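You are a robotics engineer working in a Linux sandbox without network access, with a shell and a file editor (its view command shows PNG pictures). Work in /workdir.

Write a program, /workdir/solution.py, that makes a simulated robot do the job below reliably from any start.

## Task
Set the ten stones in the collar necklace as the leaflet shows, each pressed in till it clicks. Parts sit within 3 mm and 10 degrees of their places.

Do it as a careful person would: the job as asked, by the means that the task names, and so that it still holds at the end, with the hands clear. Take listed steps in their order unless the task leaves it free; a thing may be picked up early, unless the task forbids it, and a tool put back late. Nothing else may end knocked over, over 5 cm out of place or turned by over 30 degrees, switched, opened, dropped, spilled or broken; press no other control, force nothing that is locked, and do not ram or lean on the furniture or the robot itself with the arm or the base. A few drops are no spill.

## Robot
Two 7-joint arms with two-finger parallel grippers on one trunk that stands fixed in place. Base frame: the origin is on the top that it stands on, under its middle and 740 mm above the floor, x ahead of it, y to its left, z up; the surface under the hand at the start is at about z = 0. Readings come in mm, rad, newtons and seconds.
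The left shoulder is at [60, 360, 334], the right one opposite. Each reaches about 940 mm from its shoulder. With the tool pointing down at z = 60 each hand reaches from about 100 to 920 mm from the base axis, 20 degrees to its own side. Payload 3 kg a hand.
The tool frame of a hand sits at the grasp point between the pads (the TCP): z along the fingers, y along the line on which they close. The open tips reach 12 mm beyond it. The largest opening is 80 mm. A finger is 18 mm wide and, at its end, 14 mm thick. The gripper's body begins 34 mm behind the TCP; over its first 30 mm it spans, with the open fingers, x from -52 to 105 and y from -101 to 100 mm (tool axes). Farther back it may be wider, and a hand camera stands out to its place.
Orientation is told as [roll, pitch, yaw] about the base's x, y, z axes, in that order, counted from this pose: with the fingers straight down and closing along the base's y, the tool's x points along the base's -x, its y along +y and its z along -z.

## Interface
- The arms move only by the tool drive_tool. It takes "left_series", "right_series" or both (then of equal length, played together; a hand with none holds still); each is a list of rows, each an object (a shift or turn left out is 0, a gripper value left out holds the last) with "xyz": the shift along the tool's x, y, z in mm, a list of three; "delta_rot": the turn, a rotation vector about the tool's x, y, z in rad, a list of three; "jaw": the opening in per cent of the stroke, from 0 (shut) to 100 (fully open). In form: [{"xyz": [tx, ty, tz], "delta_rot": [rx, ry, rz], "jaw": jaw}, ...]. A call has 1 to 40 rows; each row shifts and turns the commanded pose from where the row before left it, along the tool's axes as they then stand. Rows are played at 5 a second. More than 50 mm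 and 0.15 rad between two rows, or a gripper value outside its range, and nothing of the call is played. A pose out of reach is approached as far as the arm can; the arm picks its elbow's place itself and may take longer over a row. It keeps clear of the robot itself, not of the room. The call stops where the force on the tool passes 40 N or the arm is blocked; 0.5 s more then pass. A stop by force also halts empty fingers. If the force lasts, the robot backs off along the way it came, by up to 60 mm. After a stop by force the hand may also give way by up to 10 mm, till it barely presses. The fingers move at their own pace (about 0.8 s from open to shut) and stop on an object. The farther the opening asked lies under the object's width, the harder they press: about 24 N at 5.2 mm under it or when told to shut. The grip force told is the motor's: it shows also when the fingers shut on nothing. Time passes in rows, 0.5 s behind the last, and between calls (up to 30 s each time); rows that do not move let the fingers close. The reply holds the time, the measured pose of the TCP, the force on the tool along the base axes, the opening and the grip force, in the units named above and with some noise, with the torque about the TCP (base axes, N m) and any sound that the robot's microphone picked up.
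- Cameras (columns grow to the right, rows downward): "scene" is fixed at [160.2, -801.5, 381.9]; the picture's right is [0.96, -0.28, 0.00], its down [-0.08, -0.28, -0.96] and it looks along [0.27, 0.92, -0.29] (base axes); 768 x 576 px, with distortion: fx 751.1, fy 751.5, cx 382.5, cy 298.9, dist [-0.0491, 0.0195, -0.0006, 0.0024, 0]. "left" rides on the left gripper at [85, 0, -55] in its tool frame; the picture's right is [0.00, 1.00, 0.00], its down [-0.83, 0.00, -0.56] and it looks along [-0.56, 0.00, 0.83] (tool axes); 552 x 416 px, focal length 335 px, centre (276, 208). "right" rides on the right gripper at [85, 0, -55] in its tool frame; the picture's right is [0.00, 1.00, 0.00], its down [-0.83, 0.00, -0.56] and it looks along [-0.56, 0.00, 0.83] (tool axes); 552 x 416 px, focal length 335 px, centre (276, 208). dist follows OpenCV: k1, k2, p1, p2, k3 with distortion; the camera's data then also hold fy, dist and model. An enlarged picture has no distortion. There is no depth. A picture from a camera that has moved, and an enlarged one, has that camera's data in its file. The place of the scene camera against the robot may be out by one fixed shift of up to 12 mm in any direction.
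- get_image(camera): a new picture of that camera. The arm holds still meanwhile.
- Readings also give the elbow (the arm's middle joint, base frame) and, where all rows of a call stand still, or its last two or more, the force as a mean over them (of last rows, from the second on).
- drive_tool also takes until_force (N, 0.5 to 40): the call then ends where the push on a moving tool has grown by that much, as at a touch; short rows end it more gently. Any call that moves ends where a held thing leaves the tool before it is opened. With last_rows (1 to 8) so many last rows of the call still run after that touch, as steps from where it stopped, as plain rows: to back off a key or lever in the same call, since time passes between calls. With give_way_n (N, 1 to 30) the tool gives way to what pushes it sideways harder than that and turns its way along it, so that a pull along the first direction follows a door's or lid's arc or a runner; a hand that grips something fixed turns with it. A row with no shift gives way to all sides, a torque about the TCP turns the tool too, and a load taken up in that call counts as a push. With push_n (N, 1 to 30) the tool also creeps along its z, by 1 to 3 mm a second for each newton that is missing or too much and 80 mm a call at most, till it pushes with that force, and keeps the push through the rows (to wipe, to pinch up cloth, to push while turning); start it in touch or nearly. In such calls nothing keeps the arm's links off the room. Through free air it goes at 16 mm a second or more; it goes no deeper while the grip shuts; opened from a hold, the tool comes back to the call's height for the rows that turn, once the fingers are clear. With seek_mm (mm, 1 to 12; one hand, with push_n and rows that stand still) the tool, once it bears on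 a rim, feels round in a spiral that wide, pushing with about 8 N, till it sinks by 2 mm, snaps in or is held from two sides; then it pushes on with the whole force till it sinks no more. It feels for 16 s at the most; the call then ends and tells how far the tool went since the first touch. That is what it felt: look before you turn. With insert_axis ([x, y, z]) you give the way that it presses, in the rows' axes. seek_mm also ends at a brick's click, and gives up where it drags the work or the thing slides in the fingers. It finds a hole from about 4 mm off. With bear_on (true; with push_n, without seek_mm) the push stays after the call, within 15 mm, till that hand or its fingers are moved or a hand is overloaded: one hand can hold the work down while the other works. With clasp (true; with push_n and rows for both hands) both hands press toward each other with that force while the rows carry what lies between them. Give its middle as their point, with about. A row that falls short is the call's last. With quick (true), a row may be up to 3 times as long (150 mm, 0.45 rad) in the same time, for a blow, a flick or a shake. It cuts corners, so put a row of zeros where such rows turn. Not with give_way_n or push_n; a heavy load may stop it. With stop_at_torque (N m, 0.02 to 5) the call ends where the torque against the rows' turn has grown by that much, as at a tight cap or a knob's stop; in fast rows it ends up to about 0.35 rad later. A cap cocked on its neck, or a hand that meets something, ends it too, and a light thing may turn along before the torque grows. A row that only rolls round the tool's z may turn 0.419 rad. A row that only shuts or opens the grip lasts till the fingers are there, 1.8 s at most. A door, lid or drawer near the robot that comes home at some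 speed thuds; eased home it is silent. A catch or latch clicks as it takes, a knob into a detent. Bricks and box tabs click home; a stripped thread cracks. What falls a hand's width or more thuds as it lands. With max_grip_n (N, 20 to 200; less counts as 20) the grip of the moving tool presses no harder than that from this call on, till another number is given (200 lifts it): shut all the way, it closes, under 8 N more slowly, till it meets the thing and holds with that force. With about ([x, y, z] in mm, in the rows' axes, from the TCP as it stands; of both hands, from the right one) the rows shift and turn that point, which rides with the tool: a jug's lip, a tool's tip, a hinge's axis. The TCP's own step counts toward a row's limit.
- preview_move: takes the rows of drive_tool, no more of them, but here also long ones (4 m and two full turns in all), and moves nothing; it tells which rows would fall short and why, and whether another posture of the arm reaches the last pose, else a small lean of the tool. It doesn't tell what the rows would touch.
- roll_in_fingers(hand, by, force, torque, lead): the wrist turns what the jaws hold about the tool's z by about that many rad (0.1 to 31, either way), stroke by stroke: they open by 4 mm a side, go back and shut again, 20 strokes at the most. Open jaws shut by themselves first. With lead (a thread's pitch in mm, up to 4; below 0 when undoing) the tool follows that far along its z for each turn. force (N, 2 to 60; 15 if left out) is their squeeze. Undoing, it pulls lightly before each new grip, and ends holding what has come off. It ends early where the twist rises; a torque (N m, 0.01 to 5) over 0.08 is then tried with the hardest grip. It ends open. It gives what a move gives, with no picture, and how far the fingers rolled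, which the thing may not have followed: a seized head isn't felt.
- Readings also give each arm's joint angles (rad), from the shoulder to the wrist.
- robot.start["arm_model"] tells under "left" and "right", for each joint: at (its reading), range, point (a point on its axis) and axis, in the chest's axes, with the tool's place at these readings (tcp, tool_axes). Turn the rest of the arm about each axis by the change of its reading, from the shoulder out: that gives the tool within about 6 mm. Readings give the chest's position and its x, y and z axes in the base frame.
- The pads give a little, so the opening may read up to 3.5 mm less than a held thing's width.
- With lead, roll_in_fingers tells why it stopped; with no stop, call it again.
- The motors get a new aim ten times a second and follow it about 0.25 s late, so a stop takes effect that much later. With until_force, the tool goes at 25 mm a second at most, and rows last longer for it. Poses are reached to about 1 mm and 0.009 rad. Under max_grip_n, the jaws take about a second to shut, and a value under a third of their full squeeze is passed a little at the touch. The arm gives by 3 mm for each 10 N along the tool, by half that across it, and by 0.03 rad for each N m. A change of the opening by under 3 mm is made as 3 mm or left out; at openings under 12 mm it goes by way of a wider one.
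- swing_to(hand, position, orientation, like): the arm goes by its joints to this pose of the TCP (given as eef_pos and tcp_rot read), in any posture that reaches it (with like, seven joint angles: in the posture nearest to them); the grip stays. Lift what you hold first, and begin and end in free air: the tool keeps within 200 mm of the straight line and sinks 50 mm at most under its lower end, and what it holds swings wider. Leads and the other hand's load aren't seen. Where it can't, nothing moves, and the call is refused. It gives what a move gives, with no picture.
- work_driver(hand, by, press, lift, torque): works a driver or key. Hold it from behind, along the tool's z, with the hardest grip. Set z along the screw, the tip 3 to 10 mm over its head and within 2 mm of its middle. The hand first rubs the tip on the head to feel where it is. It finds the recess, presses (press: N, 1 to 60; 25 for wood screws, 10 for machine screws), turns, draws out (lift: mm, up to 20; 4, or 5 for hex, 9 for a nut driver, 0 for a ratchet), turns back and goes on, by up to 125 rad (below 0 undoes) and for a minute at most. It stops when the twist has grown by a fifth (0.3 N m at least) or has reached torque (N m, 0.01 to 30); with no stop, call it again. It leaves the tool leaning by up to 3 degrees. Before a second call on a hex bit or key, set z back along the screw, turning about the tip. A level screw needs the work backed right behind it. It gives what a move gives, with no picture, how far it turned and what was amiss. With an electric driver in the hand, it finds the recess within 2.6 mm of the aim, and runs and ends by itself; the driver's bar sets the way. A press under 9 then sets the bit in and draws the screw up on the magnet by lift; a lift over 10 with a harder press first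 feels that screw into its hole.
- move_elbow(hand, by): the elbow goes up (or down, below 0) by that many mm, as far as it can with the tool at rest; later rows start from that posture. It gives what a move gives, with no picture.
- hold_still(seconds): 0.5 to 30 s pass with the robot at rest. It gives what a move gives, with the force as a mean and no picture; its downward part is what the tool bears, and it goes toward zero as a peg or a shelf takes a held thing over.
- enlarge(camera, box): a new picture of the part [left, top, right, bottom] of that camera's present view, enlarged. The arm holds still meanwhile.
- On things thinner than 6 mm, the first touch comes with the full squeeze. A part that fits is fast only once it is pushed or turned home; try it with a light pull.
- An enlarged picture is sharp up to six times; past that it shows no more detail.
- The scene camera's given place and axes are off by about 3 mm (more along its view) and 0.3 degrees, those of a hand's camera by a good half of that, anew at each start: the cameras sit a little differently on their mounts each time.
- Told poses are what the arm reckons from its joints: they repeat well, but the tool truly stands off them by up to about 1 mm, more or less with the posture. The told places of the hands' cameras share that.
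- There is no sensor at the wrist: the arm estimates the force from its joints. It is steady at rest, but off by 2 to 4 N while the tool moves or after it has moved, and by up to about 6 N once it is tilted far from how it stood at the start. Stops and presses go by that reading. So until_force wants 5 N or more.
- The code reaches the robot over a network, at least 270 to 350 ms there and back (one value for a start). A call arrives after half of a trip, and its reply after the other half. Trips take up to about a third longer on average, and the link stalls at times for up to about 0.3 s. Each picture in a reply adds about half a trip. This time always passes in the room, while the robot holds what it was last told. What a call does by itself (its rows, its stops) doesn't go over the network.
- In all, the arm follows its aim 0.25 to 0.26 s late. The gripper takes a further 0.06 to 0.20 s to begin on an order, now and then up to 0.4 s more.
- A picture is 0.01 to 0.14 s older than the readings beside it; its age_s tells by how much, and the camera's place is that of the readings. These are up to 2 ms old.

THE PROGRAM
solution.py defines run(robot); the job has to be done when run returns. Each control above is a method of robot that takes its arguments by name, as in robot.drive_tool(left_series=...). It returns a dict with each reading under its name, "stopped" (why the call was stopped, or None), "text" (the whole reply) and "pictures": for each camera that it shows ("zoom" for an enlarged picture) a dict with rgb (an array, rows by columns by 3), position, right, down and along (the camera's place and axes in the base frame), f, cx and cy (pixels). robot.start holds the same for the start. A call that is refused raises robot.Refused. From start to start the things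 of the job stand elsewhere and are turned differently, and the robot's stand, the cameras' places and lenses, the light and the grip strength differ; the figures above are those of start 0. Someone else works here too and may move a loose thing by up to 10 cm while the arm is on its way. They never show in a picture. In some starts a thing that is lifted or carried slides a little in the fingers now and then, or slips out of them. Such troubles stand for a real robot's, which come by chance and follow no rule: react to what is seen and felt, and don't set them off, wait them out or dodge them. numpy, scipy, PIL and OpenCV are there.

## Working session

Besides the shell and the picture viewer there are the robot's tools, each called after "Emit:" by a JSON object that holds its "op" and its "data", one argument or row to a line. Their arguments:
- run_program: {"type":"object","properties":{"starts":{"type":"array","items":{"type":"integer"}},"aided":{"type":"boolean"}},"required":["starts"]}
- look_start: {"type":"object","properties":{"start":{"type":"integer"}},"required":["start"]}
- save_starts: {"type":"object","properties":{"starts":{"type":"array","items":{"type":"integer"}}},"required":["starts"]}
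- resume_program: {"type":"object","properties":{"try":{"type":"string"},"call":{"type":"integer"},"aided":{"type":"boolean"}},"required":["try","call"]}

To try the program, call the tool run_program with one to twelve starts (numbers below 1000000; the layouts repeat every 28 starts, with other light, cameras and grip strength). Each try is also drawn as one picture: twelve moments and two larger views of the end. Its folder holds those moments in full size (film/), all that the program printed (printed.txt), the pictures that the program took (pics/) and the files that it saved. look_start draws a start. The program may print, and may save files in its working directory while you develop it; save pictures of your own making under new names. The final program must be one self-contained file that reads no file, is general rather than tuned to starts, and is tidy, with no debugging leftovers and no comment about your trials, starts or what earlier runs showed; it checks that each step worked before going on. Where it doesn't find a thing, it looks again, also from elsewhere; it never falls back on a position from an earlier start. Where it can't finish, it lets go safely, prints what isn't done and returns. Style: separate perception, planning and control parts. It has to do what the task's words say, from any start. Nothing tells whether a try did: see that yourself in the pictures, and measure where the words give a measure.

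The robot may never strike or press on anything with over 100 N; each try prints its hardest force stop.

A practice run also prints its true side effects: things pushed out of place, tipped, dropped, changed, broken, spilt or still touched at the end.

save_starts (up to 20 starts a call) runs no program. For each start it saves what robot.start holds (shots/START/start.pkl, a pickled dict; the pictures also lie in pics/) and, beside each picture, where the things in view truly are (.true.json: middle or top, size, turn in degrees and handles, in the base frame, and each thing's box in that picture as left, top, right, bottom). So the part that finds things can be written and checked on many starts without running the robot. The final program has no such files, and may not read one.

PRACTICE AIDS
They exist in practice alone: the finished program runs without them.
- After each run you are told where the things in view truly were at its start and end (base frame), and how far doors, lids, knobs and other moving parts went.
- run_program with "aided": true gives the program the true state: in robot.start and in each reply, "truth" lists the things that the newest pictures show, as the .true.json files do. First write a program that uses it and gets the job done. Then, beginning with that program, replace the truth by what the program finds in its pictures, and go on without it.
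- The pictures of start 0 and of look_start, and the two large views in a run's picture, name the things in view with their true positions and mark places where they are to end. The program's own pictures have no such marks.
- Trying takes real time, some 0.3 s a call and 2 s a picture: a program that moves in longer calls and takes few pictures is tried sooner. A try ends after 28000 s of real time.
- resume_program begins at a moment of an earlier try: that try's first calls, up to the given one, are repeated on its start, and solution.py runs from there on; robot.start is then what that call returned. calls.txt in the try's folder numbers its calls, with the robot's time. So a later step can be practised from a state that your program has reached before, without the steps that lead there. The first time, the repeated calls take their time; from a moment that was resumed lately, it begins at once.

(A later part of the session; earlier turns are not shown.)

View /workdir/dev/a.png

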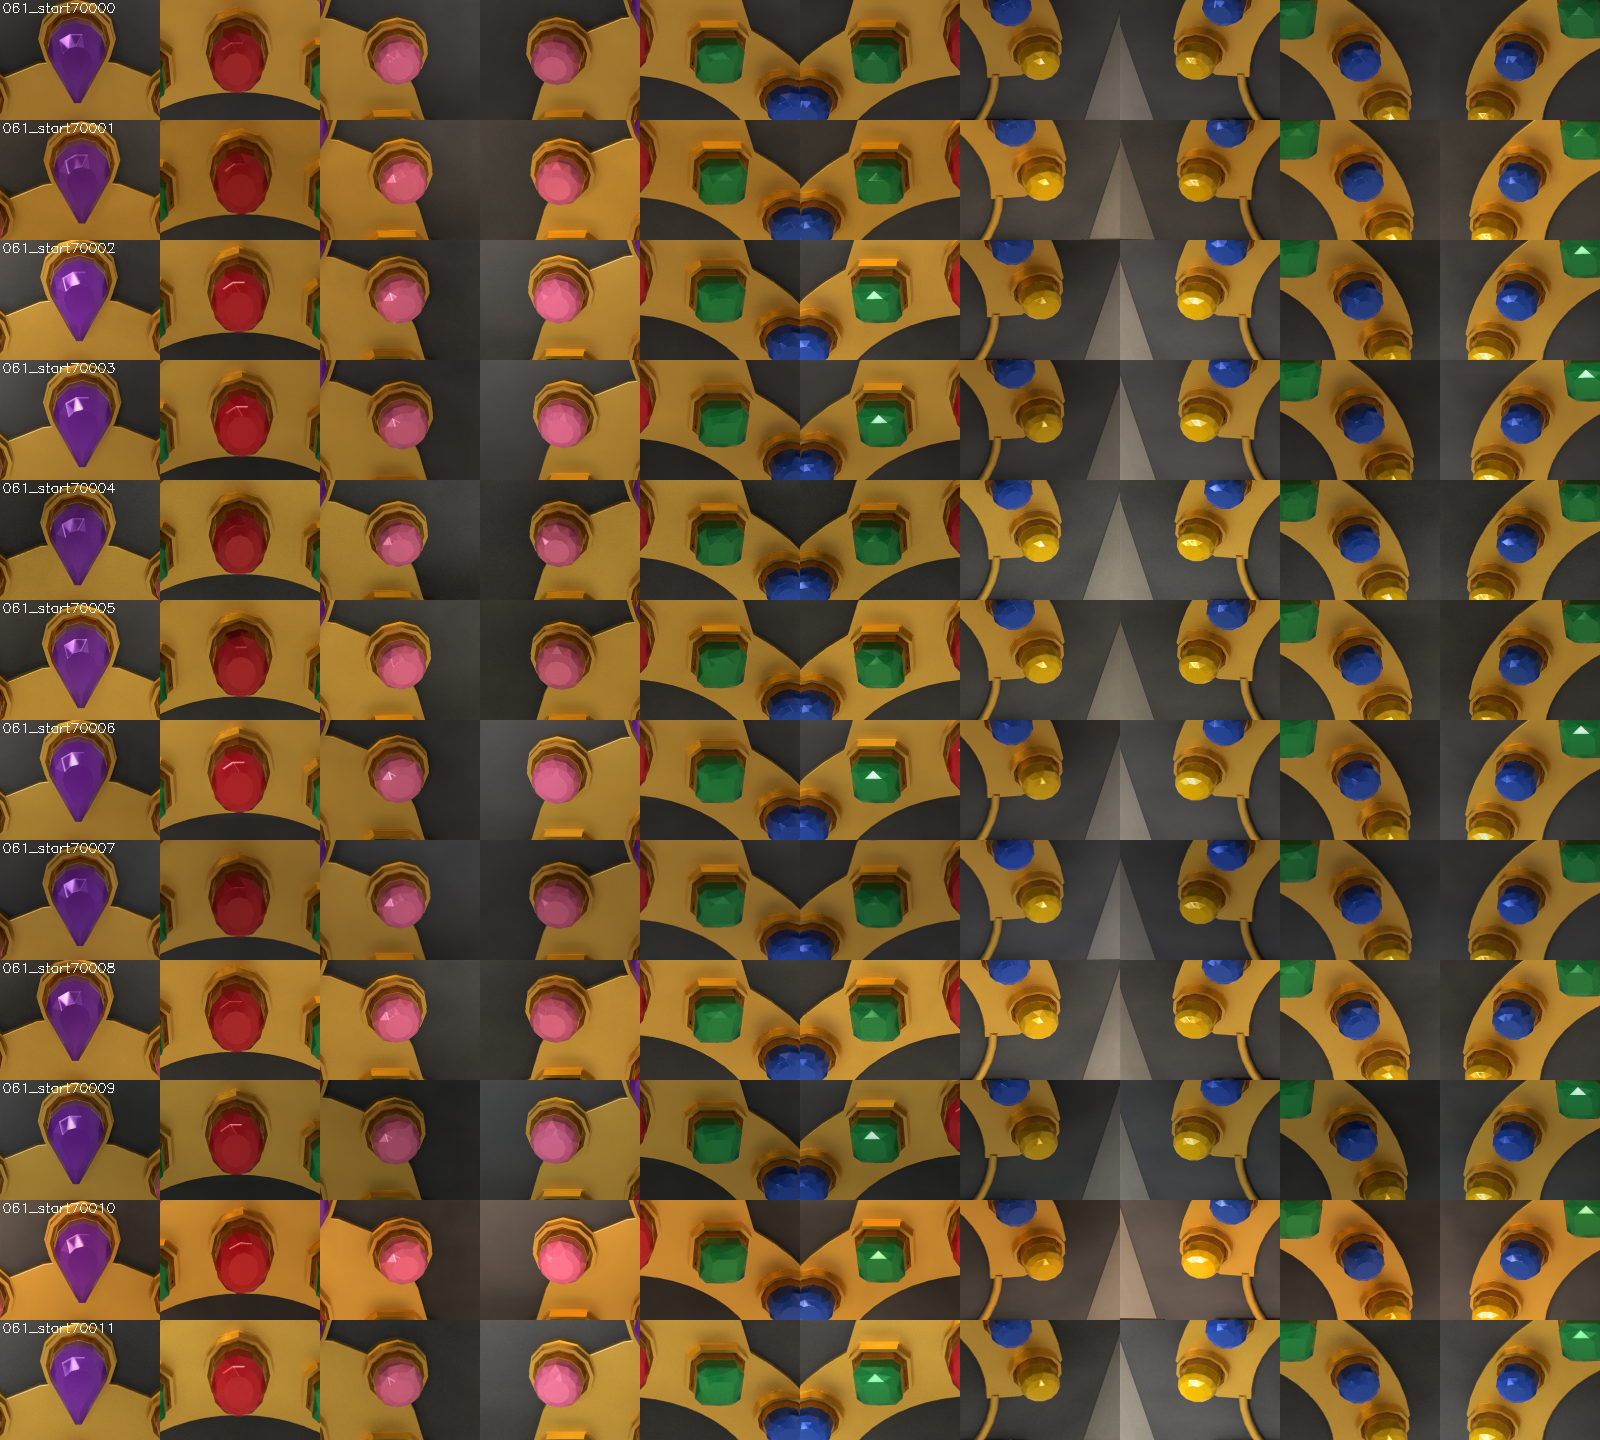

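```bash
cd /workdir && cat dev/calls.py; head -c 1200 runs/061_start70010/calls.txt; echo; ls runs/061_start70010/pics | wc -l; awk '{print $1,$2,$3,$4,$5}' runs/061_start70010/calls.txt | sed -n 300,420p | tr '\n' ';' | cut -c1-4000
```

```text
import sys
L=[l.split() for l in open(sys.argv[1]+'/calls.txt')]
out=[];t0=0
for n,t,_,k in (l[:4] for l in L):
    t=float(t)
    c={'drive_tool':'d','enlarge':'Z','get_image':'G','preview_move':'p','swing_to':'s'}[k]
    out.append(f'{c}{t-t0:.1f}' if c=='d' else f'[{n}{c}]' if c in 'ZG' else c);t0=t
print(' '.join(out[int(sys.argv[2]):int(sys.argv[3])]))
1 2.1 s drive_tool
2 4.6 s drive_tool
3 7.2 s drive_tool
4 7.5 s get_image
5 10.4 s drive_tool
6 13.1 s drive_tool
7 13.4 s get_image
8 16.3 s drive_tool
9 18.9 s preview_move
10 23.2 s drive_tool
11 23.5 s get_image
12 24.1 s enlarge
13 24.6 s enlarge
14 25.2 s enlarge
15 25.7 s preview_move
16 26.8 s drive_tool
17 28.1 s swing_to
18 29.5 s swing_to
19 30.9 s swing_to
20 31.3 s preview_move
21 33.4 s drive_tool
22 33.8 s get_image
23 34.3 s enlarge
24 34.8 s enlarge
25 35.4 s enlarge
26 35.9 s preview_move
27 37.3 s drive_tool
28 37.7 s get_image
29 38.2 s enlarge
30 38.8 s enlarge
31 39.4 s enlarge
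32 39.9 s preview_move
33 42.5 s drive_tool
34 42.9 s get_image
35 43.5 s enlarge
36 44.0 s enlarge
37 44.6 s enlarge
38 45.4 s preview_move
39 47.2 s drive_tool
40 49.1 s drive_tool
41 51.1 s drive_tool
42 51.6 s preview_move
43 56.3 s drive_tool
44 56.6 s get_image
45 57.2 s enlarge
46 57.8 s enlarge
47 58.3 s enlarge
48 58.9 s preview_move
49 59.9 s drive_tool
50 61.4 s swing_to
51 63.2 s swing_to
52 65.3 s swing_to
53 65.7 s preview_move
54 68.5 s drive_tool
55 68.9 s get_image
56 69.4 s enlarge
57 69.9 s enlarge
58 70.4 s enlarge
59 71.0 s preview_move
60 72.0 s drive_tool
61 73.5
332
300 397.2 s enlarge ;301 397.8 s enlarge ;302 399.1 s drive_tool ;303 400.1 s drive_tool ;304 402.1 s drive_tool ;305 403.9 s drive_tool ;306 405.6 s drive_tool ;307 407.9 s drive_tool ;308 409.4 s drive_tool ;309 409.8 s enlarge ;310 410.6 s preview_move ;311 412.4 s drive_tool ;312 414.3 s drive_tool ;313 415.7 s swing_to ;314 417.1 s swing_to ;315 419.3 s drive_tool ;316 420.4 s drive_tool ;317 421.8 s swing_to ;318 423.1 s swing_to ;319 423.5 s preview_move ;320 429.4 s drive_tool ;321 429.8 s enlarge ;322 430.4 s get_image ;323 431.0 s preview_move ;324 432.0 s drive_tool ;325 434.3 s drive_tool ;326 436.1 s drive_tool ;327 436.6 s enlarge ;328 438.7 s drive_tool ;329 439.1 s preview_move ;330 443.0 s drive_tool ;331 444.9 s drive_tool ;332 446.9 s drive_tool ;333 447.3 s preview_move ;334 449.5 s drive_tool ;335 451.7 s drive_tool ;336 453.3 s drive_tool ;337 453.8 s preview_move ;338 457.4 s drive_tool ;339 457.8 s enlarge ;340 458.4 s enlarge ;341 460.1 s swing_to ;342 461.4 s swing_to ;343 461.8 s preview_move ;344 464.8 s drive_tool ;345 465.2 s enlarge ;346 465.8 s get_image ;347 466.3 s preview_move ;348 467.4 s drive_tool ;349 469.7 s drive_tool ;350 472.2 s drive_tool ;351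 472.5 s enlarge ;352 473.1 s preview_move ;353 475.8 s drive_tool ;354 476.1 s enlarge ;355 476.8 s preview_move ;356 478.9 s drive_tool ;357 479.3 s enlarge ;358 479.9 s enlarge ;359 481.3 s drive_tool ;360 482.3 s drive_tool ;361 484.1 s drive_tool ;362 486.1 s drive_tool ;363 487.5 s drive_tool ;364 489.8 s drive_tool ;365 491.3 s drive_tool ;366 491.7 s enlarge ;367 492.3 s preview_move ;368 495.0 s drive_tool ;369 495.3 s enlarge ;370 496.0 s get_image ;371 496.5 s preview_move ;372 497.6 s drive_tool ;373 499.9 s drive_tool ;374 501.9 s drive_tool ;375 502.3 s enlarge ;376 502.9 s preview_move ;377 505.4 s drive_tool ;378 505.7 s enlarge ;379 506.2 s preview_move ;380 508.1 s drive_tool ;381 508.6 s enlarge ;382 509.1 s enlarge ;383 510.4 s drive_tool ;384 511.4 s drive_tool ;385 513.3 s drive_tool ;386 515.2 s drive_tool ;387 516.6 s drive_tool ;388 519.0 s drive_tool ;389 520.5 s drive_tool ;390 520.9 s preview_move ;391 522.8 s drive_tool ;392 524.3 s swing_to ;393 525.6 s swing_to ;394 527.5 s drive_tool ;395 529.5 s drive_tool ;396 531.1 s swing_to ;397 532.5 s swing_to ;398 534.0 s swing_to ;399 534.3 s preview_move ;400 538.6 s drive_tool ;401 539.0 s enlarge ;402 539.6 s preview_move ;403 540.7 s drive_tool ;404 542.1 s swing_to ;405 543.5 s swing_to ;406 544.9 s swing_to ;407 545.2 s preview_move ;408 547.2 s drive_tool ;409 549.2 s drive_tool ;410 550.6 s swing_to ;411 551.9 s swing_to ;412 553.8 s drive_tool ;413 554.1 s preview_move ;414 558.3 s drive_tool ;415 560.9 s drive_tool ;416 562.6 s drive_tool ;417 565.1 s drive_tool ;418 566.6 s drive_tool ;419 568.0 s drive_tool ;420 570.6 s drive_tool ;
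```

View /workdir/runs/061_start70010/film.png

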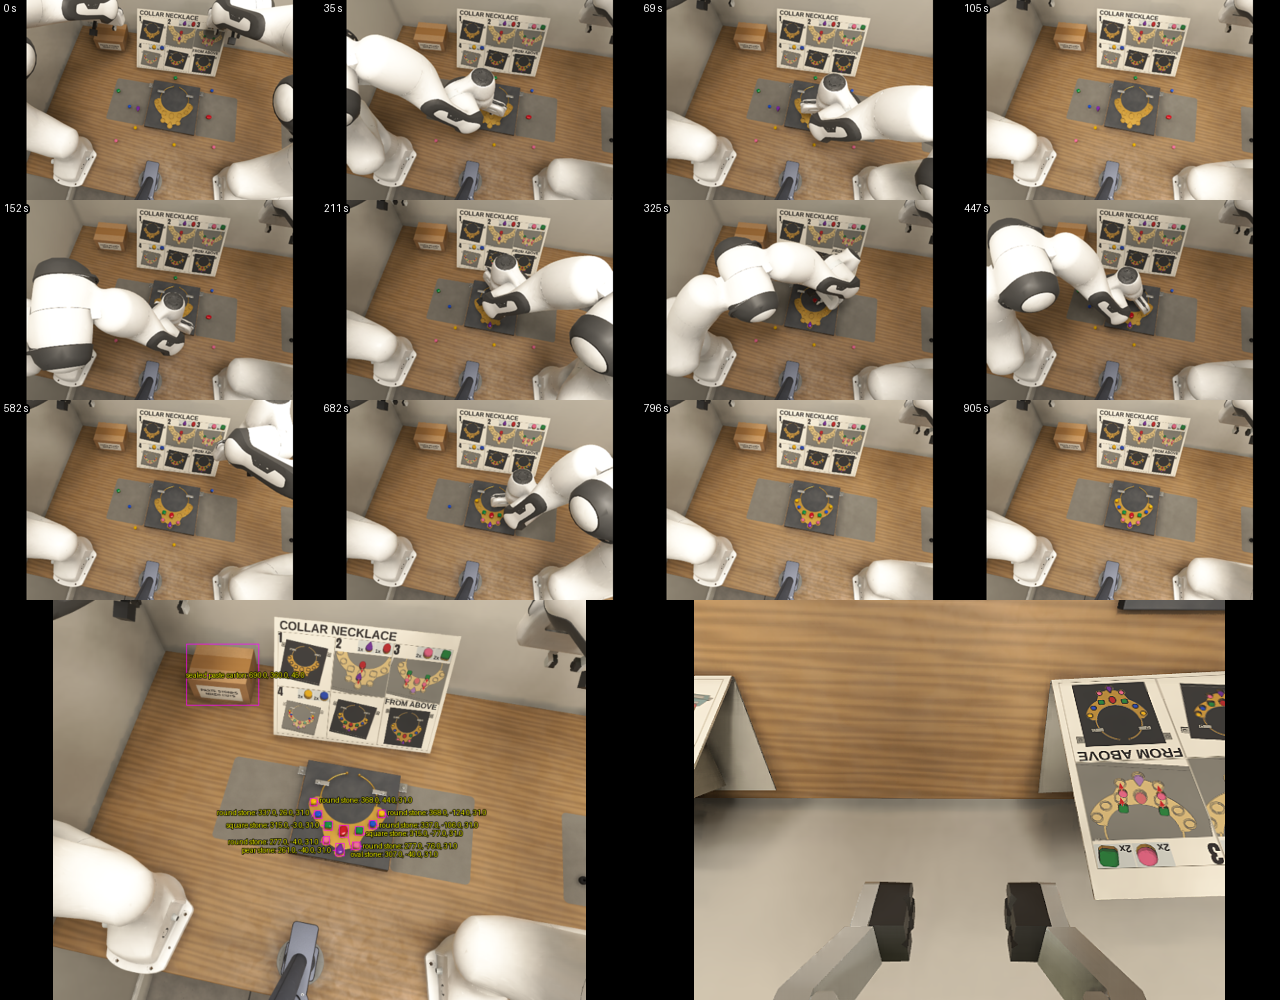

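```bash
cd /workdir && python3 dev/calls.py runs/061_start70010 360 430; ls runs/061_start70010/pics | grep png | tr '\n' ' ' | cut -c1-3000; cat dev/last.py
```

```text
d1.8 d2.0 d1.4 d2.3 d1.5 [366Z] p d2.7 [369Z] [370G] p d1.1 d2.3 d2.0 [375Z] p d2.5 [378Z] p d1.9 [381Z] [382Z] d1.3 d1.0 d1.9 d1.9 d1.4 d2.4 d1.5 p d1.9 s s d1.9 d2.0 s s s p d4.3 [401Z] p d1.1 s s s p d2.0 d2.0 s s d1.9 p d4.2 d2.6 d1.7 d2.5 d1.5 d1.4 d2.6 d2.1 [422Z] p d1.3 s s p d1.8 d1.9 d1.9
000_left.png 000_right.png 000_scene.png 005_left.png 009_right.png 014_left.png 015_zoom.png 017_zoom.png 018_zoom.png 027_left.png 028_zoom.png 029_zoom.png 031_zoom.png 034_left.png 035_zoom.png 036_zoom.png 037_zoom.png 041_left.png 042_zoom.png 043_zoom.png 044_zoom.png 054_right.png 055_zoom.png 056_zoom.png 057_zoom.png 067_right.png 068_zoom.png 069_zoom.png 070_zoom.png 078_right.png 079_zoom.png 080_zoom.png 081_zoom.png 085_right.png 086_zoom.png 087_zoom.png 088_zoom.png 092_right.png 093_zoom.png 094_zoom.png 095_zoom.png 096_zoom.png 097_zoom.png 098_zoom.png 106_left.png 107_zoom.png 108_zoom.png 116_right.png 117_zoom.png 119_zoom.png 120_zoom.png 121_zoom.png 128_left.png 129_zoom.png 133_zoom.png 134_left.png 140_zoom.png 143_zoom.png 147_zoom.png 148_zoom.png 157_zoom.png 174_zoom.png 175_right.png 181_zoom.png 191_zoom.png 194_zoom.png 198_zoom.png 201_zoom.png 212_zoom.png 213_left.png 214_zoom.png 215_zoom.png 221_zoom.png 245_zoom.png 246_zoom.png 252_zoom.png 255_zoom.png 258_zoom.png 267_zoom.png 268_left.png 274_zoom.png 297_zoom.png 298_zoom.png 303_zoom.png 304_right.png 309_zoom.png 313_zoom.png 316_zoom.png 317_zoom.png 325_zoom.png 329_zoom.png 330_right.png 335_zoom.png 338_zoom.png 341_zoom.png 342_zoom.png 351_zoom.png 364_zoom.png 365_left.png 370_zoom.png 383_zoom.png 384_zoom.png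 389_zoom.png 390_right.png 396_zoom.png 399_zoom.png 402_zoom.png 403_zoom.png 411_zoom.png 414_zoom.png 415_right.png 421_zoom.png 424_zoom.png 427_zoom.png 428_zoom.png 448_zoom.png 470_zoom.png 482_zoom.png 483_left.png 488_zoom.png 491_zoom.png 494_zoom.png 495_zoom.png 505_zoom.png 515_zoom.png 516_right.png 521_zoom.png 524_zoom.png 527_zoom.png 529_zoom.png 538_zoom.png 541_zoom.png 542_right.png 547_zoom.png 550_zoom.png 553_zoom.png 554_zoom.png 563_zoom.png 570_zoom.png 571_left.png 576_zoom.png 579_zoom.png 582_zoom.png 583_zoom.png 593_zoom.png 602_zoom.png 603_right.png 608_zoom.png 611_zoom.png 615_zoom.png 616_zoom.png 623_zoom.png 631_zoom.png 654_zoom.png 670_zoom.png 692_zoom.png 704_zoom.png 705_zoom.png 706_zoom.png 707_zoom.png 708_zoom.png 709_zoom.png 710_zoom.png 711_zoom.png 712_zoom.png 713_zoom.png 
import sys,glob,cv2,numpy as np
rows=[]
for d in sys.argv[1:]:
    f=sorted(glob.glob(d+'/pics/*.png'))[-10:]
    row=np.hstack([cv2.resize(cv2.imread(x),(160,120),interpolation=cv2.INTER_AREA) for x in f])
    cv2.putText(row,d.split('/')[-1],(2,12),0,0.45,(255,255,255),1);rows.append(row)
cv2.imwrite('/workdir/dev/a.png',np.vstack(rows))
```

```bash
cd /workdir && python3 - <<'E'
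import cv2,numpy as np
d='runs/061_start70010/pics/'
fs=['201_zoom','221_zoom','258_zoom','316_zoom','317_zoom','325_zoom','403_zoom','411_zoom','421_zoom','424_zoom','427_zoom','428_zoom','448_zoom','470_zoom','495_zoom','505_zoom']
ims=[]
for f in fs:
    im=cv2.resize(cv2.imread(d+f+'.png'),(400,300),interpolation=cv2.INTER_AREA);cv2.putText(im,f,(2,14),0,0.5,(255,255,255),1);ims.append(im)
cv2.imwrite('dev/a.png',np.vstack([np.hstack(ims[i:i+4]) for i in range(0,16,4)]))
E
```

```text
(no output)
```

View /workdir/dev/a.png

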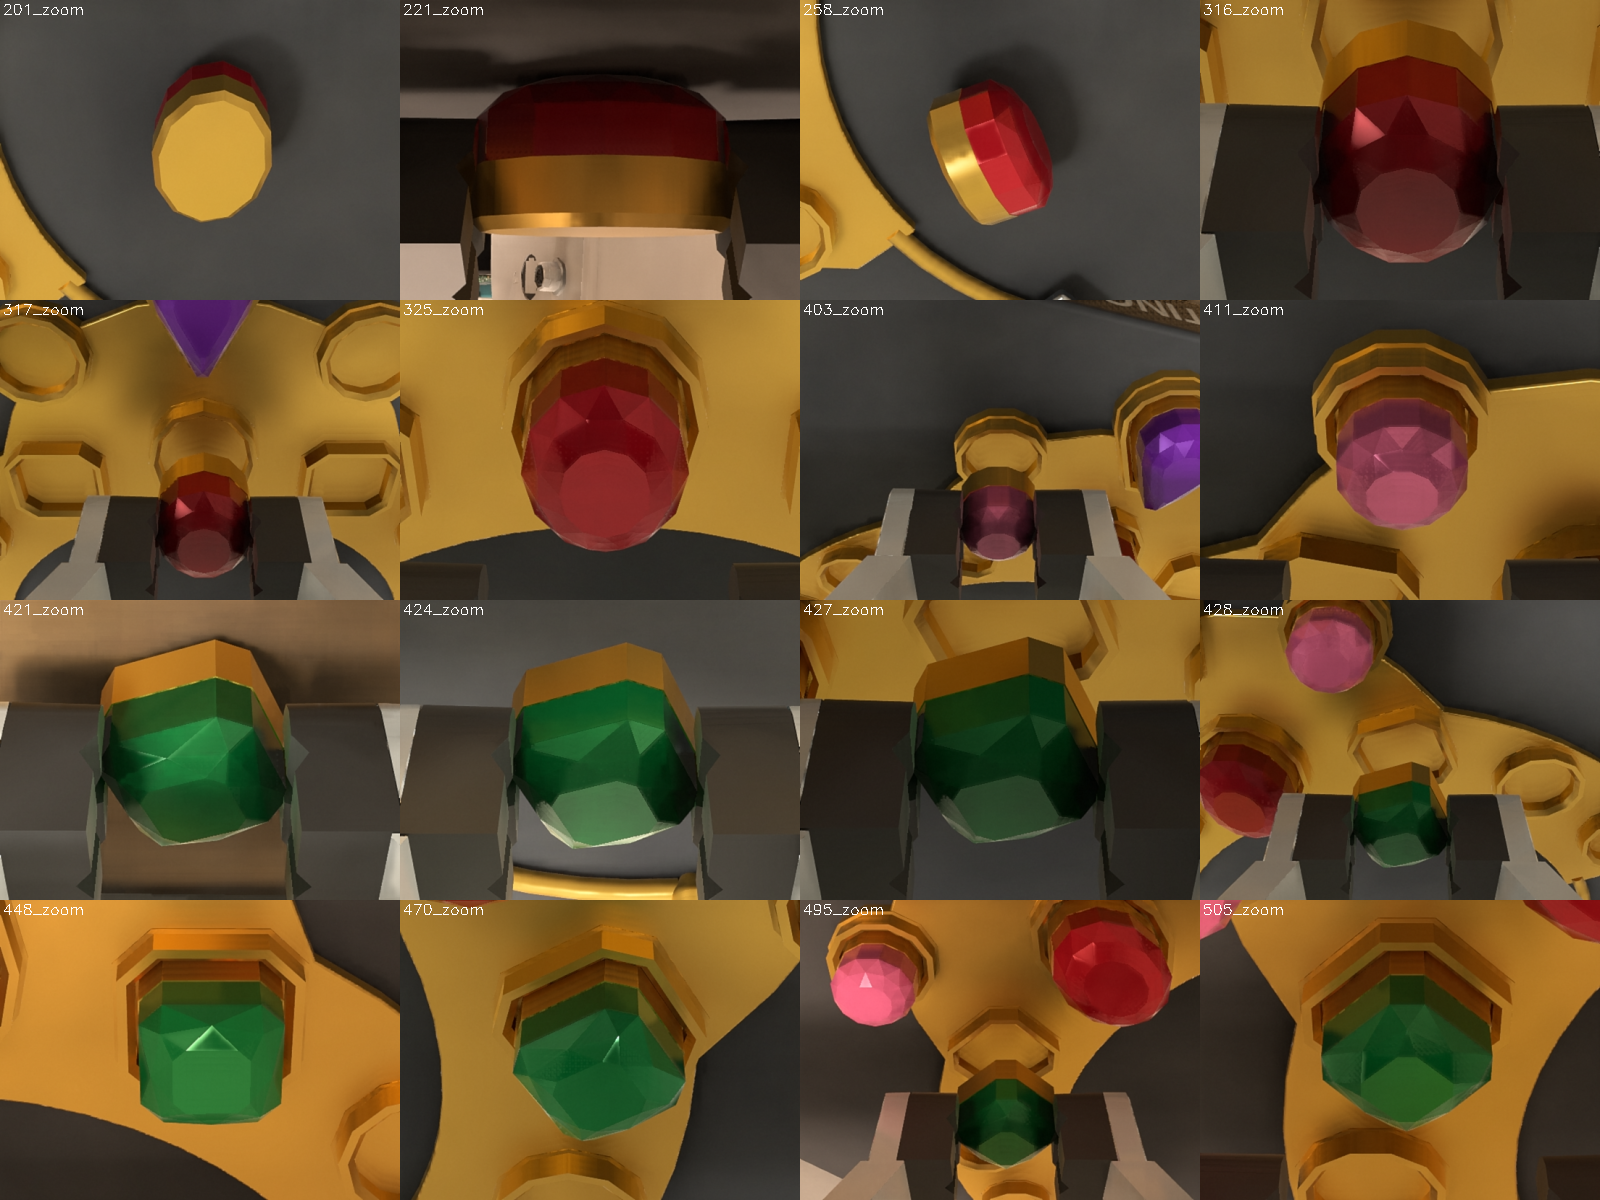

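```bash
cd /workdir && cat src/d_plan.py
```

```text
# ======================================================================================
# Planning: reach and clearance
# ======================================================================================

SIDES = {"left": 1, "right": -1}
SHOULDERS = {"left": (60.0, 360.0), "right": (60.0, -360.0)}
SHOULDER_HEIGHT, UPPER_ARM, FOREARM, WRIST_OFFSET, WRIST_BEHIND_TOOL = 334.0, 327.0, 393.0, 88.0, 207.0
WRIST_RANGE, ELBOW_ROOM, SHOULDER_ROOM = (-3.55, 1.98), 55.0, 190.0
LOW_LEVEL, TRAVEL_LEVEL, SWING_LEVEL, HIGH_LEVEL = 45.0, 66.0, 130.0, 330.0
APPROACH_HEIGHT = 26.0


def arm_angle(hand, station):
    """How far the arm is turned outward about its shoulder at a station."""
    x, y = station[:2] - SHOULDERS[hand]
    return SIDES[hand] * np.arctan2(y, x)


def wrist_angle(hand, station):
    """About where the last joint stands at a station."""
    return SIDES[hand] * station[5] - arm_angle(hand, station)


def wrist_place(station):
    return transform(station_frame(station), [0, 0, -WRIST_BEHIND_TOOL])


def elbow_swing(hand, station):
    """About how far the elbow stands out sideways beyond its shoulder, where no camera sees it."""
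    wrist = wrist_place(station) - [*SHOULDERS[hand], SHOULDER_HEIGHT]
    reach, rise = np.hypot(*wrist[:2]) - WRIST_OFFSET, wrist[2]
    span = np.hypot(reach, rise)
    bend = np.arccos(np.clip((UPPER_ARM ** 2 + span ** 2 - FOREARM ** 2) / (2 * UPPER_ARM * span), -1, 1))
    return SIDES[hand] * unit(wrist[:2])[1] * UPPER_ARM * np.cos(np.arctan2(rise, reach) + bend)


def wound(hand, pose):
    """The station of a frame with the winding that suits the wrist, or None if none does."""
    station = frame_station(pose, 0.0)
    angle = wrist_angle(hand, station)
    middle = np.mean(WRIST_RANGE)
    station[5] += SIDES[hand] * (middle + wrapped(angle - middle) - angle)
    return station if WRIST_RANGE[0] < wrist_angle(hand, station) < WRIST_RANGE[1] else None


class Kinematics:
    """An arm's joints, from the robot's own model of them."""

    def __init__(self, start, hand):
        model = start["arm_model"][hand]
        self.hand = hand
        self.chest = frame(start["chest position"], np.transpose(start["chest axes"]))
        self.readings, self.ranges = np.array(model["at"]), np.array(model["range"])
        self.points, self.axes = np.array(model["point"]), unit(np.array(model["axis"]))
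        self.tool = frame(model["tcp"], Rotation.from_matrix(np.transpose(model["tool_axes"])).as_matrix())

    def forward(self, joints):
        """The tool's frame, and a point and the direction of each joint's axis."""
        turns = Rotation.from_rotvec(self.axes * (joints - self.readings)[:, None]).as_matrix()
        link, points, axes = self.chest, [], []
        for point, axis, turn in zip(self.points, self.axes, turns):
            points.append(transform(link, point))
            axes.append(link[:3, :3] @ axis)
            link = link @ frame(point - turn @ point, turn)
        return link @ self.tool, np.array(points), np.array(axes)

    def posture(self, station):
        """The joint angles for a station with the elbow upright, or None if it is out of reach."""
        goal = station_frame(station)
        joints = np.array([-arm_angle(self.hand, station), 0, 0, 2.4, 0, 0.8, wrist_angle(self.hand, station)])
        free = [0, 1, 3, 4, 5, 6]
        for _ in range(25):
            tool, points, axes = self.forward(joints)
            miss = np.r_[(goal - tool)[:3, 3] / 300, tool[:3, :3] @ turn_between(tool, goal)]
            if np.linalg.norm(miss) < 1e-3:
                within = (joints > self.ranges[:, 0] + 0.05) & (joints < self.ranges[:, 1] - 0.05)
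                return joints if within.all() else None
            slopes = np.hstack([np.cross(axes, tool[:3, 3] - points) / 300, axes])[free].T
            step = np.linalg.solve(slopes.T @ slopes + 1e-4 * np.eye(6), slopes.T @ miss)
            joints[free] += step * min(1, 0.5 / np.abs(step).max())
        return None


def box_points(x0, x1, y0, y1, z0, z1, spacing=15.0):
    axes = [np.linspace(low, high, int(abs(high - low) / spacing) + 2)
            for low, high in ((x0, x1), (y0, y1), (z0, z1))]
    return np.stack(np.meshgrid(*axes), -1).reshape(-1, 3)


HAND_BODY = np.vstack([box_points(-52, 35, -101, 101, -34, -110), box_points(-62, 62, -62, 62, -110, -260),
                       transform(CAMERA_IN_TOOL, box_points(-18, 18, -15, 15, -26, 2))])
FINGER_SPAN = box_points(-FINGER_WIDTH / 2, FINGER_WIDTH / 2, -35, 35, -34, FINGER_TIP)
# The robot keeps these balls on a hand (x, y, z, radius) off its column and its arms' feet (x, y, radius).
HAND_BALLS = np.array([[0, 0, -50, 52], [0, 0, -200, 52], [80, 0, -55, 29]]
                      + [[0, y, -50, 34] for y in (-72, -40, 40, 72)])
POSTS = np.array([[0, 0, 32], [*SHOULDERS["left"], 102], [*SHOULDERS["right"], 102]])


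@lru_cache(maxsize=200)
def finger_points(opening, closing_to):
    """Points all over the room that the fingertips take as they close. They are thicker farther back."""
    half = np.vstack([box_points(-FINGER_WIDTH / 2, FINGER_WIDTH / 2, closing_to / 2, opening / 2 + thickness,
                                 back, front, spacing=4.6)
                      for back, front, thickness in [(3, FINGER_TIP, FINGER_THICKNESS), (-7, -3, 17)]])
    return np.vstack([half, half * [1, -1, 1]])


def robot_gap(station):
    """How far a hand stays off the robot's own column and feet, and its wrist off the shoulders."""
    balls, wrist = transform(station_frame(station), HAND_BALLS[:, :3]), wrist_place(station)
    off_posts = np.linalg.norm(balls[:, None, :2] - POSTS[:, :2], axis=-1) - HAND_BALLS[:, 3:] - POSTS[:, 2]
    beside = min(distance(wrist, shoulder) for shoulder in SHOULDERS.values())
    return min(off_posts.min(), np.hypot(beside, max(SHOULDER_HEIGHT - wrist[2], 0)) - SHOULDER_ROOM)


class Prisms:
    """Upright prisms, from their convex, anticlockwise outlines and their heights."""

    def __init__(self, parts):
        count = max((len(polygon) for polygon, _ in parts), default=1)
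        self.tops = np.array([top for _, top in parts])
        self.corners, self.normals = np.zeros((2, len(parts), count, 2))
        for index, (polygon, _) in enumerate(parts):
            self.corners[index] = np.resize(polygon, (count, 2))
            self.normals[index] = np.resize(side_normals(polygon), (count, 2))
        self.offsets = (self.corners * self.normals).sum(-1)

    def beside_and_above(self, points, reach):
        """For each point and each prism within reach of them: how far the point is beside and above it."""
        near = ((self.corners.min(1) < points[:, :2].max(0) + reach)
                & (self.corners.max(1) > points[:, :2].min(0) - reach)).all(1)
        beside = (self.normals[near] @ points[:, :2].T - self.offsets[near, :, None]).max(1)
        return beside, points[:, 2] - self.tops[near, None]

    def gap(self, points):
        """About how far points stay off the prisms, up to 20 mm."""
        return np.maximum(*self.beside_and_above(points, 20)).min(initial=20)

    def headroom(self, points):
        """How far points can sink till they touch a prism, or come within 1.2 mm of its side."""
        beside, above = self.beside_and_above(points, 1.2)
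        return above[beside < 1.2].min(initial=np.inf)


GOLD = Prisms(PLATE + RIMS + BAND)
FLOOR = Prisms([(PAD, PAD_TOP)] + PLATE + RIMS + BAND + CLAMPS + PAD_BRACKETS)


@lru_cache(maxsize=20)
def fixtures(filled):
    """What a hand keeps well off: the pad's sides and the stones that are set."""
    return Prisms([(PAD, PAD_TOP - 8)] + [(bezel.outline(0), BEZEL_FLOOR + STONE_TOP) for bezel in filled])


def steps_along(path, longest_shift, largest_turn):
    """A path's first station, and others that follow the path in steps no larger than these."""
    stations = path[:1]
    for start, end in zip(path, path[1:]):
        change = end - start
        parts = max(np.linalg.norm(change[:3]) / longest_shift, np.linalg.norm(change[3:]) / largest_turn)
        stations += list(np.linspace(start, end, int(np.ceil(parts - 1e-6)) + 1)[1:])
    return stations


# Level places on the pad inside the neck, in the collar's frame; its middle first.
NECK_SPOTS = [(-12, 0), (22, 0), (-12, 32), (-12, -32), (-42, 0)]


class Bench:
    """What is known of the bench, and how far a hand stays off it."""

    def __init__(self, collar, leaflet):
        self.collar, self.leaflet = collar, leaflet
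        self.loose, self.filled = [], []
        self.spots = list(NECK_SPOTS)

    @property
    def neck(self):
        return self.spot_place(NECK_SPOTS[0])

    def spot_place(self, spot):
        return transform(self.collar, [*spot, PAD_TOP])

    def shun(self, place):
        """Use the spot at a place last from now on."""
        self.spots.sort(key=lambda spot: distance(self.spot_place(spot), place) < 20)

    @property
    def empty(self):
        return [bezel for bezel in BEZELS if bezel not in self.filled]

    def stones(self, colour):
        return [stone for stone in self.loose if stone.colour == colour]

    def lacks(self, colour):
        """Whether more stones of a colour are needed than have been found."""
        return sum(bezel.colour == colour for bezel in self.empty) > len(self.stones(colour))

    def stone_in(self, bezel):
        """The loose stone of a bezel's colour that has come to stand in it; or None."""
        seat = transform(self.collar, bezel.seat[:3, 3])
        return next((stone for stone in self.stones(bezel.colour) if tilt_of(stone.pose) < 0.15
                     and distance(stone.pose[:3, 3], seat) < 2.5 and stone.pose[2, 3] < BEZEL_RIM - 0.7), None)

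    def record(self, stone):
        """Note a stone, in place of what was thought to lie there."""
        self.loose = [other for other in self.loose if distance(other.middle, stone.middle) > 14] + [stone]

    def level_at(self, place):
        x, y, _ = transform(inverse(self.collar), np.r_[place[:2], 0])
        return PLATE_TOP if on_plate(x, y) else PAD_TOP if on_pad(x, y) else 0.0

    def is_by_gold(self, place):
        return GOLD.gap(transform(inverse(self.collar), [[*place[:2], 0]])) < 6

    def is_news(self, colour, place):
        """Whether a sighting is on this job's part of the bench, and not a known stone or a picture."""
        behind, sideways, _ = transform(inverse(self.leaflet), place)
        if behind > 120 or abs(place[1]) > 500 or (behind > 0 and abs(sideways) < LEAFLET_WIDTH / 2 + behind):
            return False
        known = self.loose + [Stone(bezel.colour, self.collar @ bezel.seat) for bezel in self.filled]
        return all(distance(place, stone.middle) > {"gold": 28, stone.colour: 15}.get(colour, 10) for stone in known)

    def leaflet_gap(self, points, width=LEAFLET_WIDTH):
        behind, sideways, up = transform(inverse(self.leaflet), points).T
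        off_face = up * np.cos(LEAFLET_SLOPE) - behind * np.sin(LEAFLET_SLOPE)
        return np.max([off_face, up - LEAFLET_HEIGHT, np.abs(sideways) - width / 2 - 15], 0).min()

    def headroom(self, points):
        """How far points can sink till they touch the bench's top, the pad or the collar."""
        return min(points[:, 2].min(), FLOOR.headroom(transform(inverse(self.collar), points)))

    def fixture_gap(self, points):
        return fixtures(tuple(self.filled)).gap(transform(inverse(self.collar), points))

    def stone_gap(self, points, but=None):
        near = [stone.corners for stone in self.loose
                if stone is not but and np.linalg.norm(points - stone.middle, axis=1).min() < 40]
        return Prisms([(corners[ConvexHull(corners[:, :2]).vertices, :2], corners[:, 2].max())
                       for corners in near]).gap(points)

    def body_gap(self, station):
        """How far the hand, but for its fingertips, stays off everything."""
        pose = station_frame(station)
        body = transform(pose, HAND_BODY)
        low = body[body[:, 2] < 60]
        gaps = [robot_gap(station) + 2, self.leaflet_gap(body), self.leaflet_gap(transform(pose, FINGER_SPAN))]
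        if len(low) and min(gaps) > 0:
            gaps += [self.fixture_gap(low), self.stone_gap(low), low[:, 2].min(),
                     FLOOR.gap(transform(inverse(self.collar), low))]
        return min(gaps)

    def back_row_gap(self, station):
        """How far the hand stays in front of the row that the leaflet and the stock stand in."""
        return self.leaflet_gap(transform(station_frame(station), HAND_BODY), width=np.inf)

    def finger_gap(self, station, opening, closing_to, but=None):
        """How far the fingertips stay off the things beside them; below 0 if they would touch down."""
        points = transform(station_frame(station), finger_points(opening, closing_to))
        if self.headroom(points) < 0.4:
            return -1.0
        return min(self.fixture_gap(points), self.stone_gap(points, but), self.leaflet_gap(points))

    def clear_routes(self, hand, start, end):
        """Ways that keep the hand's body off everything and its elbow in; last those that are tight."""
        first, last, tight = self.body_gap(start), self.body_gap(end), []
        for path in routes(start, end, self.neck - [60, 0, 0]):
            stations = steps_along(path, 25, 0.15)
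            gap = min(self.body_gap(station) for station in stations)
            swing = max(elbow_swing(hand, station) for station in stations)
            if gap > min(first - 0.5, last - 0.5, 8) and last > 2 and swing < ELBOW_ROOM:
                yield path
            elif gap > min(first - 0.5, 2) and swing < max(elbow_swing(hand, start), ELBOW_ROOM) + 15:
                tight.append(path)
        yield from tight


def way_up(station, level):
    """A way from a station up to at least a level. It bends away from a shoulder that is near."""
    top = at_least(station, level)
    for shoulder in SHOULDERS.values():
        away = wrist_place(top)[:2] - shoulder
        lacking = SHOULDER_ROOM + 15 - np.linalg.norm(away)
        if lacking > 0:
            return [station, at_least(station, LOW_LEVEL), np.r_[top[:2] + lacking * unit(away), top[2:]]]
    return [station, top]


def routes(start, end, hub):
    """Ways from one station to another: up, across and down; straight, or turning over the hub."""
    for level in (TRAVEL_LEVEL, 170.0):
        up, down = way_up(start, level), way_up(end, level)[::-1]
        yield up + down
        yield up + [np.r_[hub[:2], up[-1][2:]], np.r_[hub[:2], down[0][2:]]] + down


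def viewing_station(target, yaw, reach):
    """The station with the fingers down at which the camera looks at a target from so far."""
    pose = station_frame([0, 0, 0, 0, 0, yaw])
    return np.r_[target - transform(pose @ CAMERA_IN_TOOL, [0, 0, reach]), 0, 0, yaw]


def awkwardness(hand, station):
    """A cost for a hand that is wound up, far over on the other side, or close to its own shoulder."""
    return (0.4 * abs(wrist_angle(hand, station) + 0.2) + max(-SIDES[hand] * station[1], 0) / 120
            + max(320 - distance(station, SHOULDERS[hand]), 0) / 25)


# ======================================================================================
# Planning: grips, settings and releases
# ======================================================================================

WALL_MIDDLE, GRIP_HEIGHT = 7.0, 18.8
GRIP_TURNS = np.radians(np.arange(0, 360, 7.5))
# How far a hand can pitch, either way, with its fingertips on a level top.
PITCH_RANGES = [(-0.55, 0.78), (-0.4, 0.65), (-0.2, 0.4), (0.0, 0.0)]
# How much wider than a stone the fingers open, the room that they then want beside them, and a cost.
Play = namedtuple("Play", "extra room cost")
PLAYS = [Play(4, 0.3, 12.0), Play(6, 2.2, 1.6), Play(10, 3.0, 0.8), Play(14, 3.8, 0.0)]


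@dataclass(frozen=True)
class Style:
    """A way to take a stone: the hand's pitch, and where the stone's middle is along the tool's x and y.

    A high grip leaves the foot free for setting; a low one only fetches the stone to the neck.
    """
    pitch: float = 0.0
    along: float = 0.0
    side: float = 0.0
    high: bool = False


SETTING_STYLE = Style(high=True)
FETCHING_STYLES = [Style(pitch, along, side) for pitch in (0.0, -0.2, -0.3, -0.4, -0.55, 0.25, 0.5, 0.75)
                   for along in (0, -4, 4, -7, 7) for side in (0, -12, 12, -20, 20, -27, 27)]


@dataclass
class Grip:
    """A hand's way to take one stone, with its yaw counted from the stone's bearing."""
    hand: str
    turn: float
    style: Style
    station: np.ndarray
    opening: float
    width: float
    cost: float


def contacts(stone, turn):
    """For a hand with that yaw from the stone's bearing: the point between the fingers' contacts, the
    stone's width there and a cost for how badly the contacts face each other."""
    closing = np.r_[heading(stone.bearing + turn + np.pi / 2), 0] @ stone.pose[:3, :3]
    width = np.ptp(stone.cut.body.points @ closing)
    if abs(closing[2]) > 0.45:
        return stone.middle, width, 30 + min(150 * (1 - abs(closing[2])), 25)
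    sideways = unit(closing[:2])
    lengthways = np.array([sideways[1], -sideways[0]])
    along, across = stone.cut.outline @ lengthways, stone.cut.outline @ sideways
    first, second = along[across > across.max() - 0.3], along[across < across.min() + 0.3]
    skew = max(first.min() - second.max(), second.min() - first.max(), 0) + 20 * abs(closing[2])
    middle = (lengthways * (first.mean() + second.mean()) + sideways * (across.max() + across.min())) / 2
    return transform(stone.pose, np.r_[middle, WALL_MIDDLE]), width, skew


def lean_along(axis, yaw):
    """The pitch of a hand with that yaw whose fingers lie along an axis; 0 if it closes along the axis."""
    forward = axis[:2] @ heading(yaw)
    return np.arctan2(forward, axis[2]) if np.hypot(forward, axis[2]) > 0.5 else 0.0


def best_pitch(lean, pitch_range):
    """The pitch that brings a stone with that lean in the fingers most upright, and the tilt that is left."""
    return min(((pitch, abs(wrapped(lean + pitch))) for pitch in (np.clip(-lean, *pitch_range), *pitch_range)),
               key=lambda option: option[1])


def style_cost(style, lean, length):
    """A cost for taking a stone in that style, given how it leans and how long it is along the hand.

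    A stone that is let go with too much tilt left falls back on its head; a long one sooner.
    """
    _, tilt_left = best_pitch(wrapped(lean - style.pitch), PITCH_RANGES[0])
    falls_back_from = np.pi / 2 + np.arctan2(STONE_GIRDLE - STONE_TOP / 2, length / 2)
    return (8 * tilt_left + 30 * np.clip(tilt_left + 0.15 - falls_back_from, 0, 0.3)
            + 4 * abs(style.pitch - 0.3 * np.sin(lean)) + 0.08 * style.along ** 2 + 0.12 * abs(style.side))


def make_grips(bench, stone, turn, style):
    """That grip on a stone for each hand that can do it; none if there is no room for it."""
    centre, width, skew = contacts(stone, turn)
    station = pitched(np.zeros(3), stone.bearing + turn, style.pitch)
    pose = station_frame(station)
    depth = GRIP_HEIGHT - WALL_MIDDLE if style.high else 6
    pose[:3, 3] = station[:3] = centre - transform(pose, [style.along, style.side, depth])
    span, closing_to = round(width + 2 * abs(style.side)), 0 if style.side else round(width)
    lift = 0 if style.high else max(1.5 - bench.headroom(transform(pose, finger_points(span + 4, closing_to))), 0)
    station = raised(station, lift)
    robot_room = robot_gap(raised(station, APPROACH_HEIGHT))
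    if lift > 5.5 or robot_room < 1:
        return []
    fitting = takewhile(lambda play: span + play.extra <= FULL_OPENING
                        and bench.finger_gap(station, span + play.extra, closing_to, stone) > play.room, PLAYS)
    play = max(fitting, default=None)
    body_room = 0 if play is None else bench.body_gap(station)
    if body_room < 3 or style.high and play is PLAYS[0]:
        return []
    finger_room = bench.finger_gap(station, span + play.extra, closing_to, stone)
    cost = 0.5 * skew + 0.15 * (width - 17) + play.cost + 0.25 * max(8 - finger_room, 0) + 0.15 * lift ** 2
    cost += 0.2 * max(15 - min(body_room, bench.back_row_gap(station)), 0) + 0.4 * max(6 - robot_room, 0)
    stations = {hand: wound(hand, station_frame(station)) for hand in SIDES}
    return [Grip(hand, turn, style, station, span + play.extra, width, cost + awkwardness(hand, station))
            for hand, station in stations.items() if station is not None]


def plan_settings(bench, hand, seats, in_tool, width):
    """Stations that bring a held stone into one of its seats, with their costs, best first."""
    options = []
    for seat in seats:
        station = wound(hand, seat @ inverse(in_tool))
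        if station is None:
            continue
        room = bench.finger_gap(station, round(width + 5), round(width))
        if room > 0.8 and bench.body_gap(station) > 5:
            options.append((0.5 * abs(station[5] + 0.4 * SIDES[hand]) + 0.4 * max(5 - room, 0), station))
    return sorted(options, key=lambda option: option[0])


def setting_grips(bench, stone, bezel):
    """High grips with which a standing stone can go straight into its bezel, best first."""
    grips, known_settings = [], {}
    turns = [turn for turn in GRIP_TURNS if contacts(stone, turn)[2] < 5]
    for grip in (grip for turn in turns for grip in make_grips(bench, stone, turn, SETTING_STYLE)):
        hand, turn = grip.hand, grip.turn
        key = hand, round(wrapped(turn + 0.01, 2 * np.pi / stone.cut.symmetry), 3)
        if key not in known_settings:
            in_tool = inverse(station_frame(grip.station)) @ stone.pose
            known_settings[key] = plan_settings(bench, hand, bezel.seats(bench.collar), in_tool, grip.width)
        if known_settings[key]:
            grip.cost += known_settings[key][0][0]
            grips.append(grip)
    return sorted(grips, key=lambda grip: grip.cost)


def fetching_grips(bench, stone):
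    """Low grips that bring a stone out of a tight place or a tilt, about the best first."""
    options = []
    for turn in GRIP_TURNS:
        skew, lean = contacts(stone, turn)[2], lean_along(stone.pose[:3, 2], stone.bearing + turn)
        length = contacts(stone, turn + np.pi / 2)[1]
        options += [(style_cost(style, lean, length), 0.4 * skew, turn, style) for style in FETCHING_STYLES]
    batch = []
    for cost, _, turn, style in sorted(options, key=lambda option: option[0] + option[1]):
        batch += [replace(grip, cost=grip.cost + cost) for grip in make_grips(bench, stone, turn, style)]
        if len(batch) >= 30:
            yield from sorted(batch, key=lambda grip: grip.cost)
            batch = []
    yield from sorted(batch, key=lambda grip: grip.cost)


def plan_grips(bench, stone, bezel):
    """Ways to take a stone for a bezel, best first."""
    if stone.stands:
        yield from setting_grips(bench, stone, bezel)
    yield from fetching_grips(bench, stone)


def plan_releases(bench, hand, held, width, near_yaw):
    """Stations that put a held stone down inside the neck, as upright as can be; best first."""
    lean = lean_along(FINGERS_DOWN @ held.pose[:3, 2], 0.0)
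    yaws = sorted(np.radians(np.arange(-180, 180, 22.5)), key=lambda yaw: abs(yaw - 0.5 * near_yaw))
    tips = finger_points(round(width + 7), round(width))
    for pitch, spot, yaw in product(dict.fromkeys(best_pitch(lean, limits)[0] for limits in PITCH_RANGES),
                                    bench.spots, yaws):
        pose = station_frame(pitched(np.zeros(3), yaw, pitch))
        lowest = min(transform(pose, held.corners)[:, 2].min(), transform(pose, tips)[:, 2].min() - 1.5)
        pose[:3, 3] = bench.spot_place(spot) - np.r_[transform(pose, held.middle)[:2], lowest]
        station = wound(hand, pose)
        if (station is not None and bench.body_gap(station) > 2.5
                and bench.finger_gap(station, round(width + 7), 0) > 4):
            yield station


def pressing_station(collar, bezel, yaw):
    """The station at which the shut fingertips rest on a stone that is set."""
    top = transform(collar @ bezel.seat, [*bezel.cut.middle[:2], bezel.cut.table[0, 2]])
    return np.r_[top + [0, 0, FINGER_TIP], 0, 0, yaw]


def pressing_ways(bench, bezel):
    """Hands and yaws to press on a stone with, best first: those that keep off the set stones."""
    def cost(way):
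        station = pressing_station(bench.collar, bezel, way[1])
        return awkwardness(way[0], station) + 0.5 * max(3 - bench.finger_gap(station, 0, 0), 0)

    return sorted(product(SIDES, np.radians(np.arange(-90, 91, 15))), key=cost)
```

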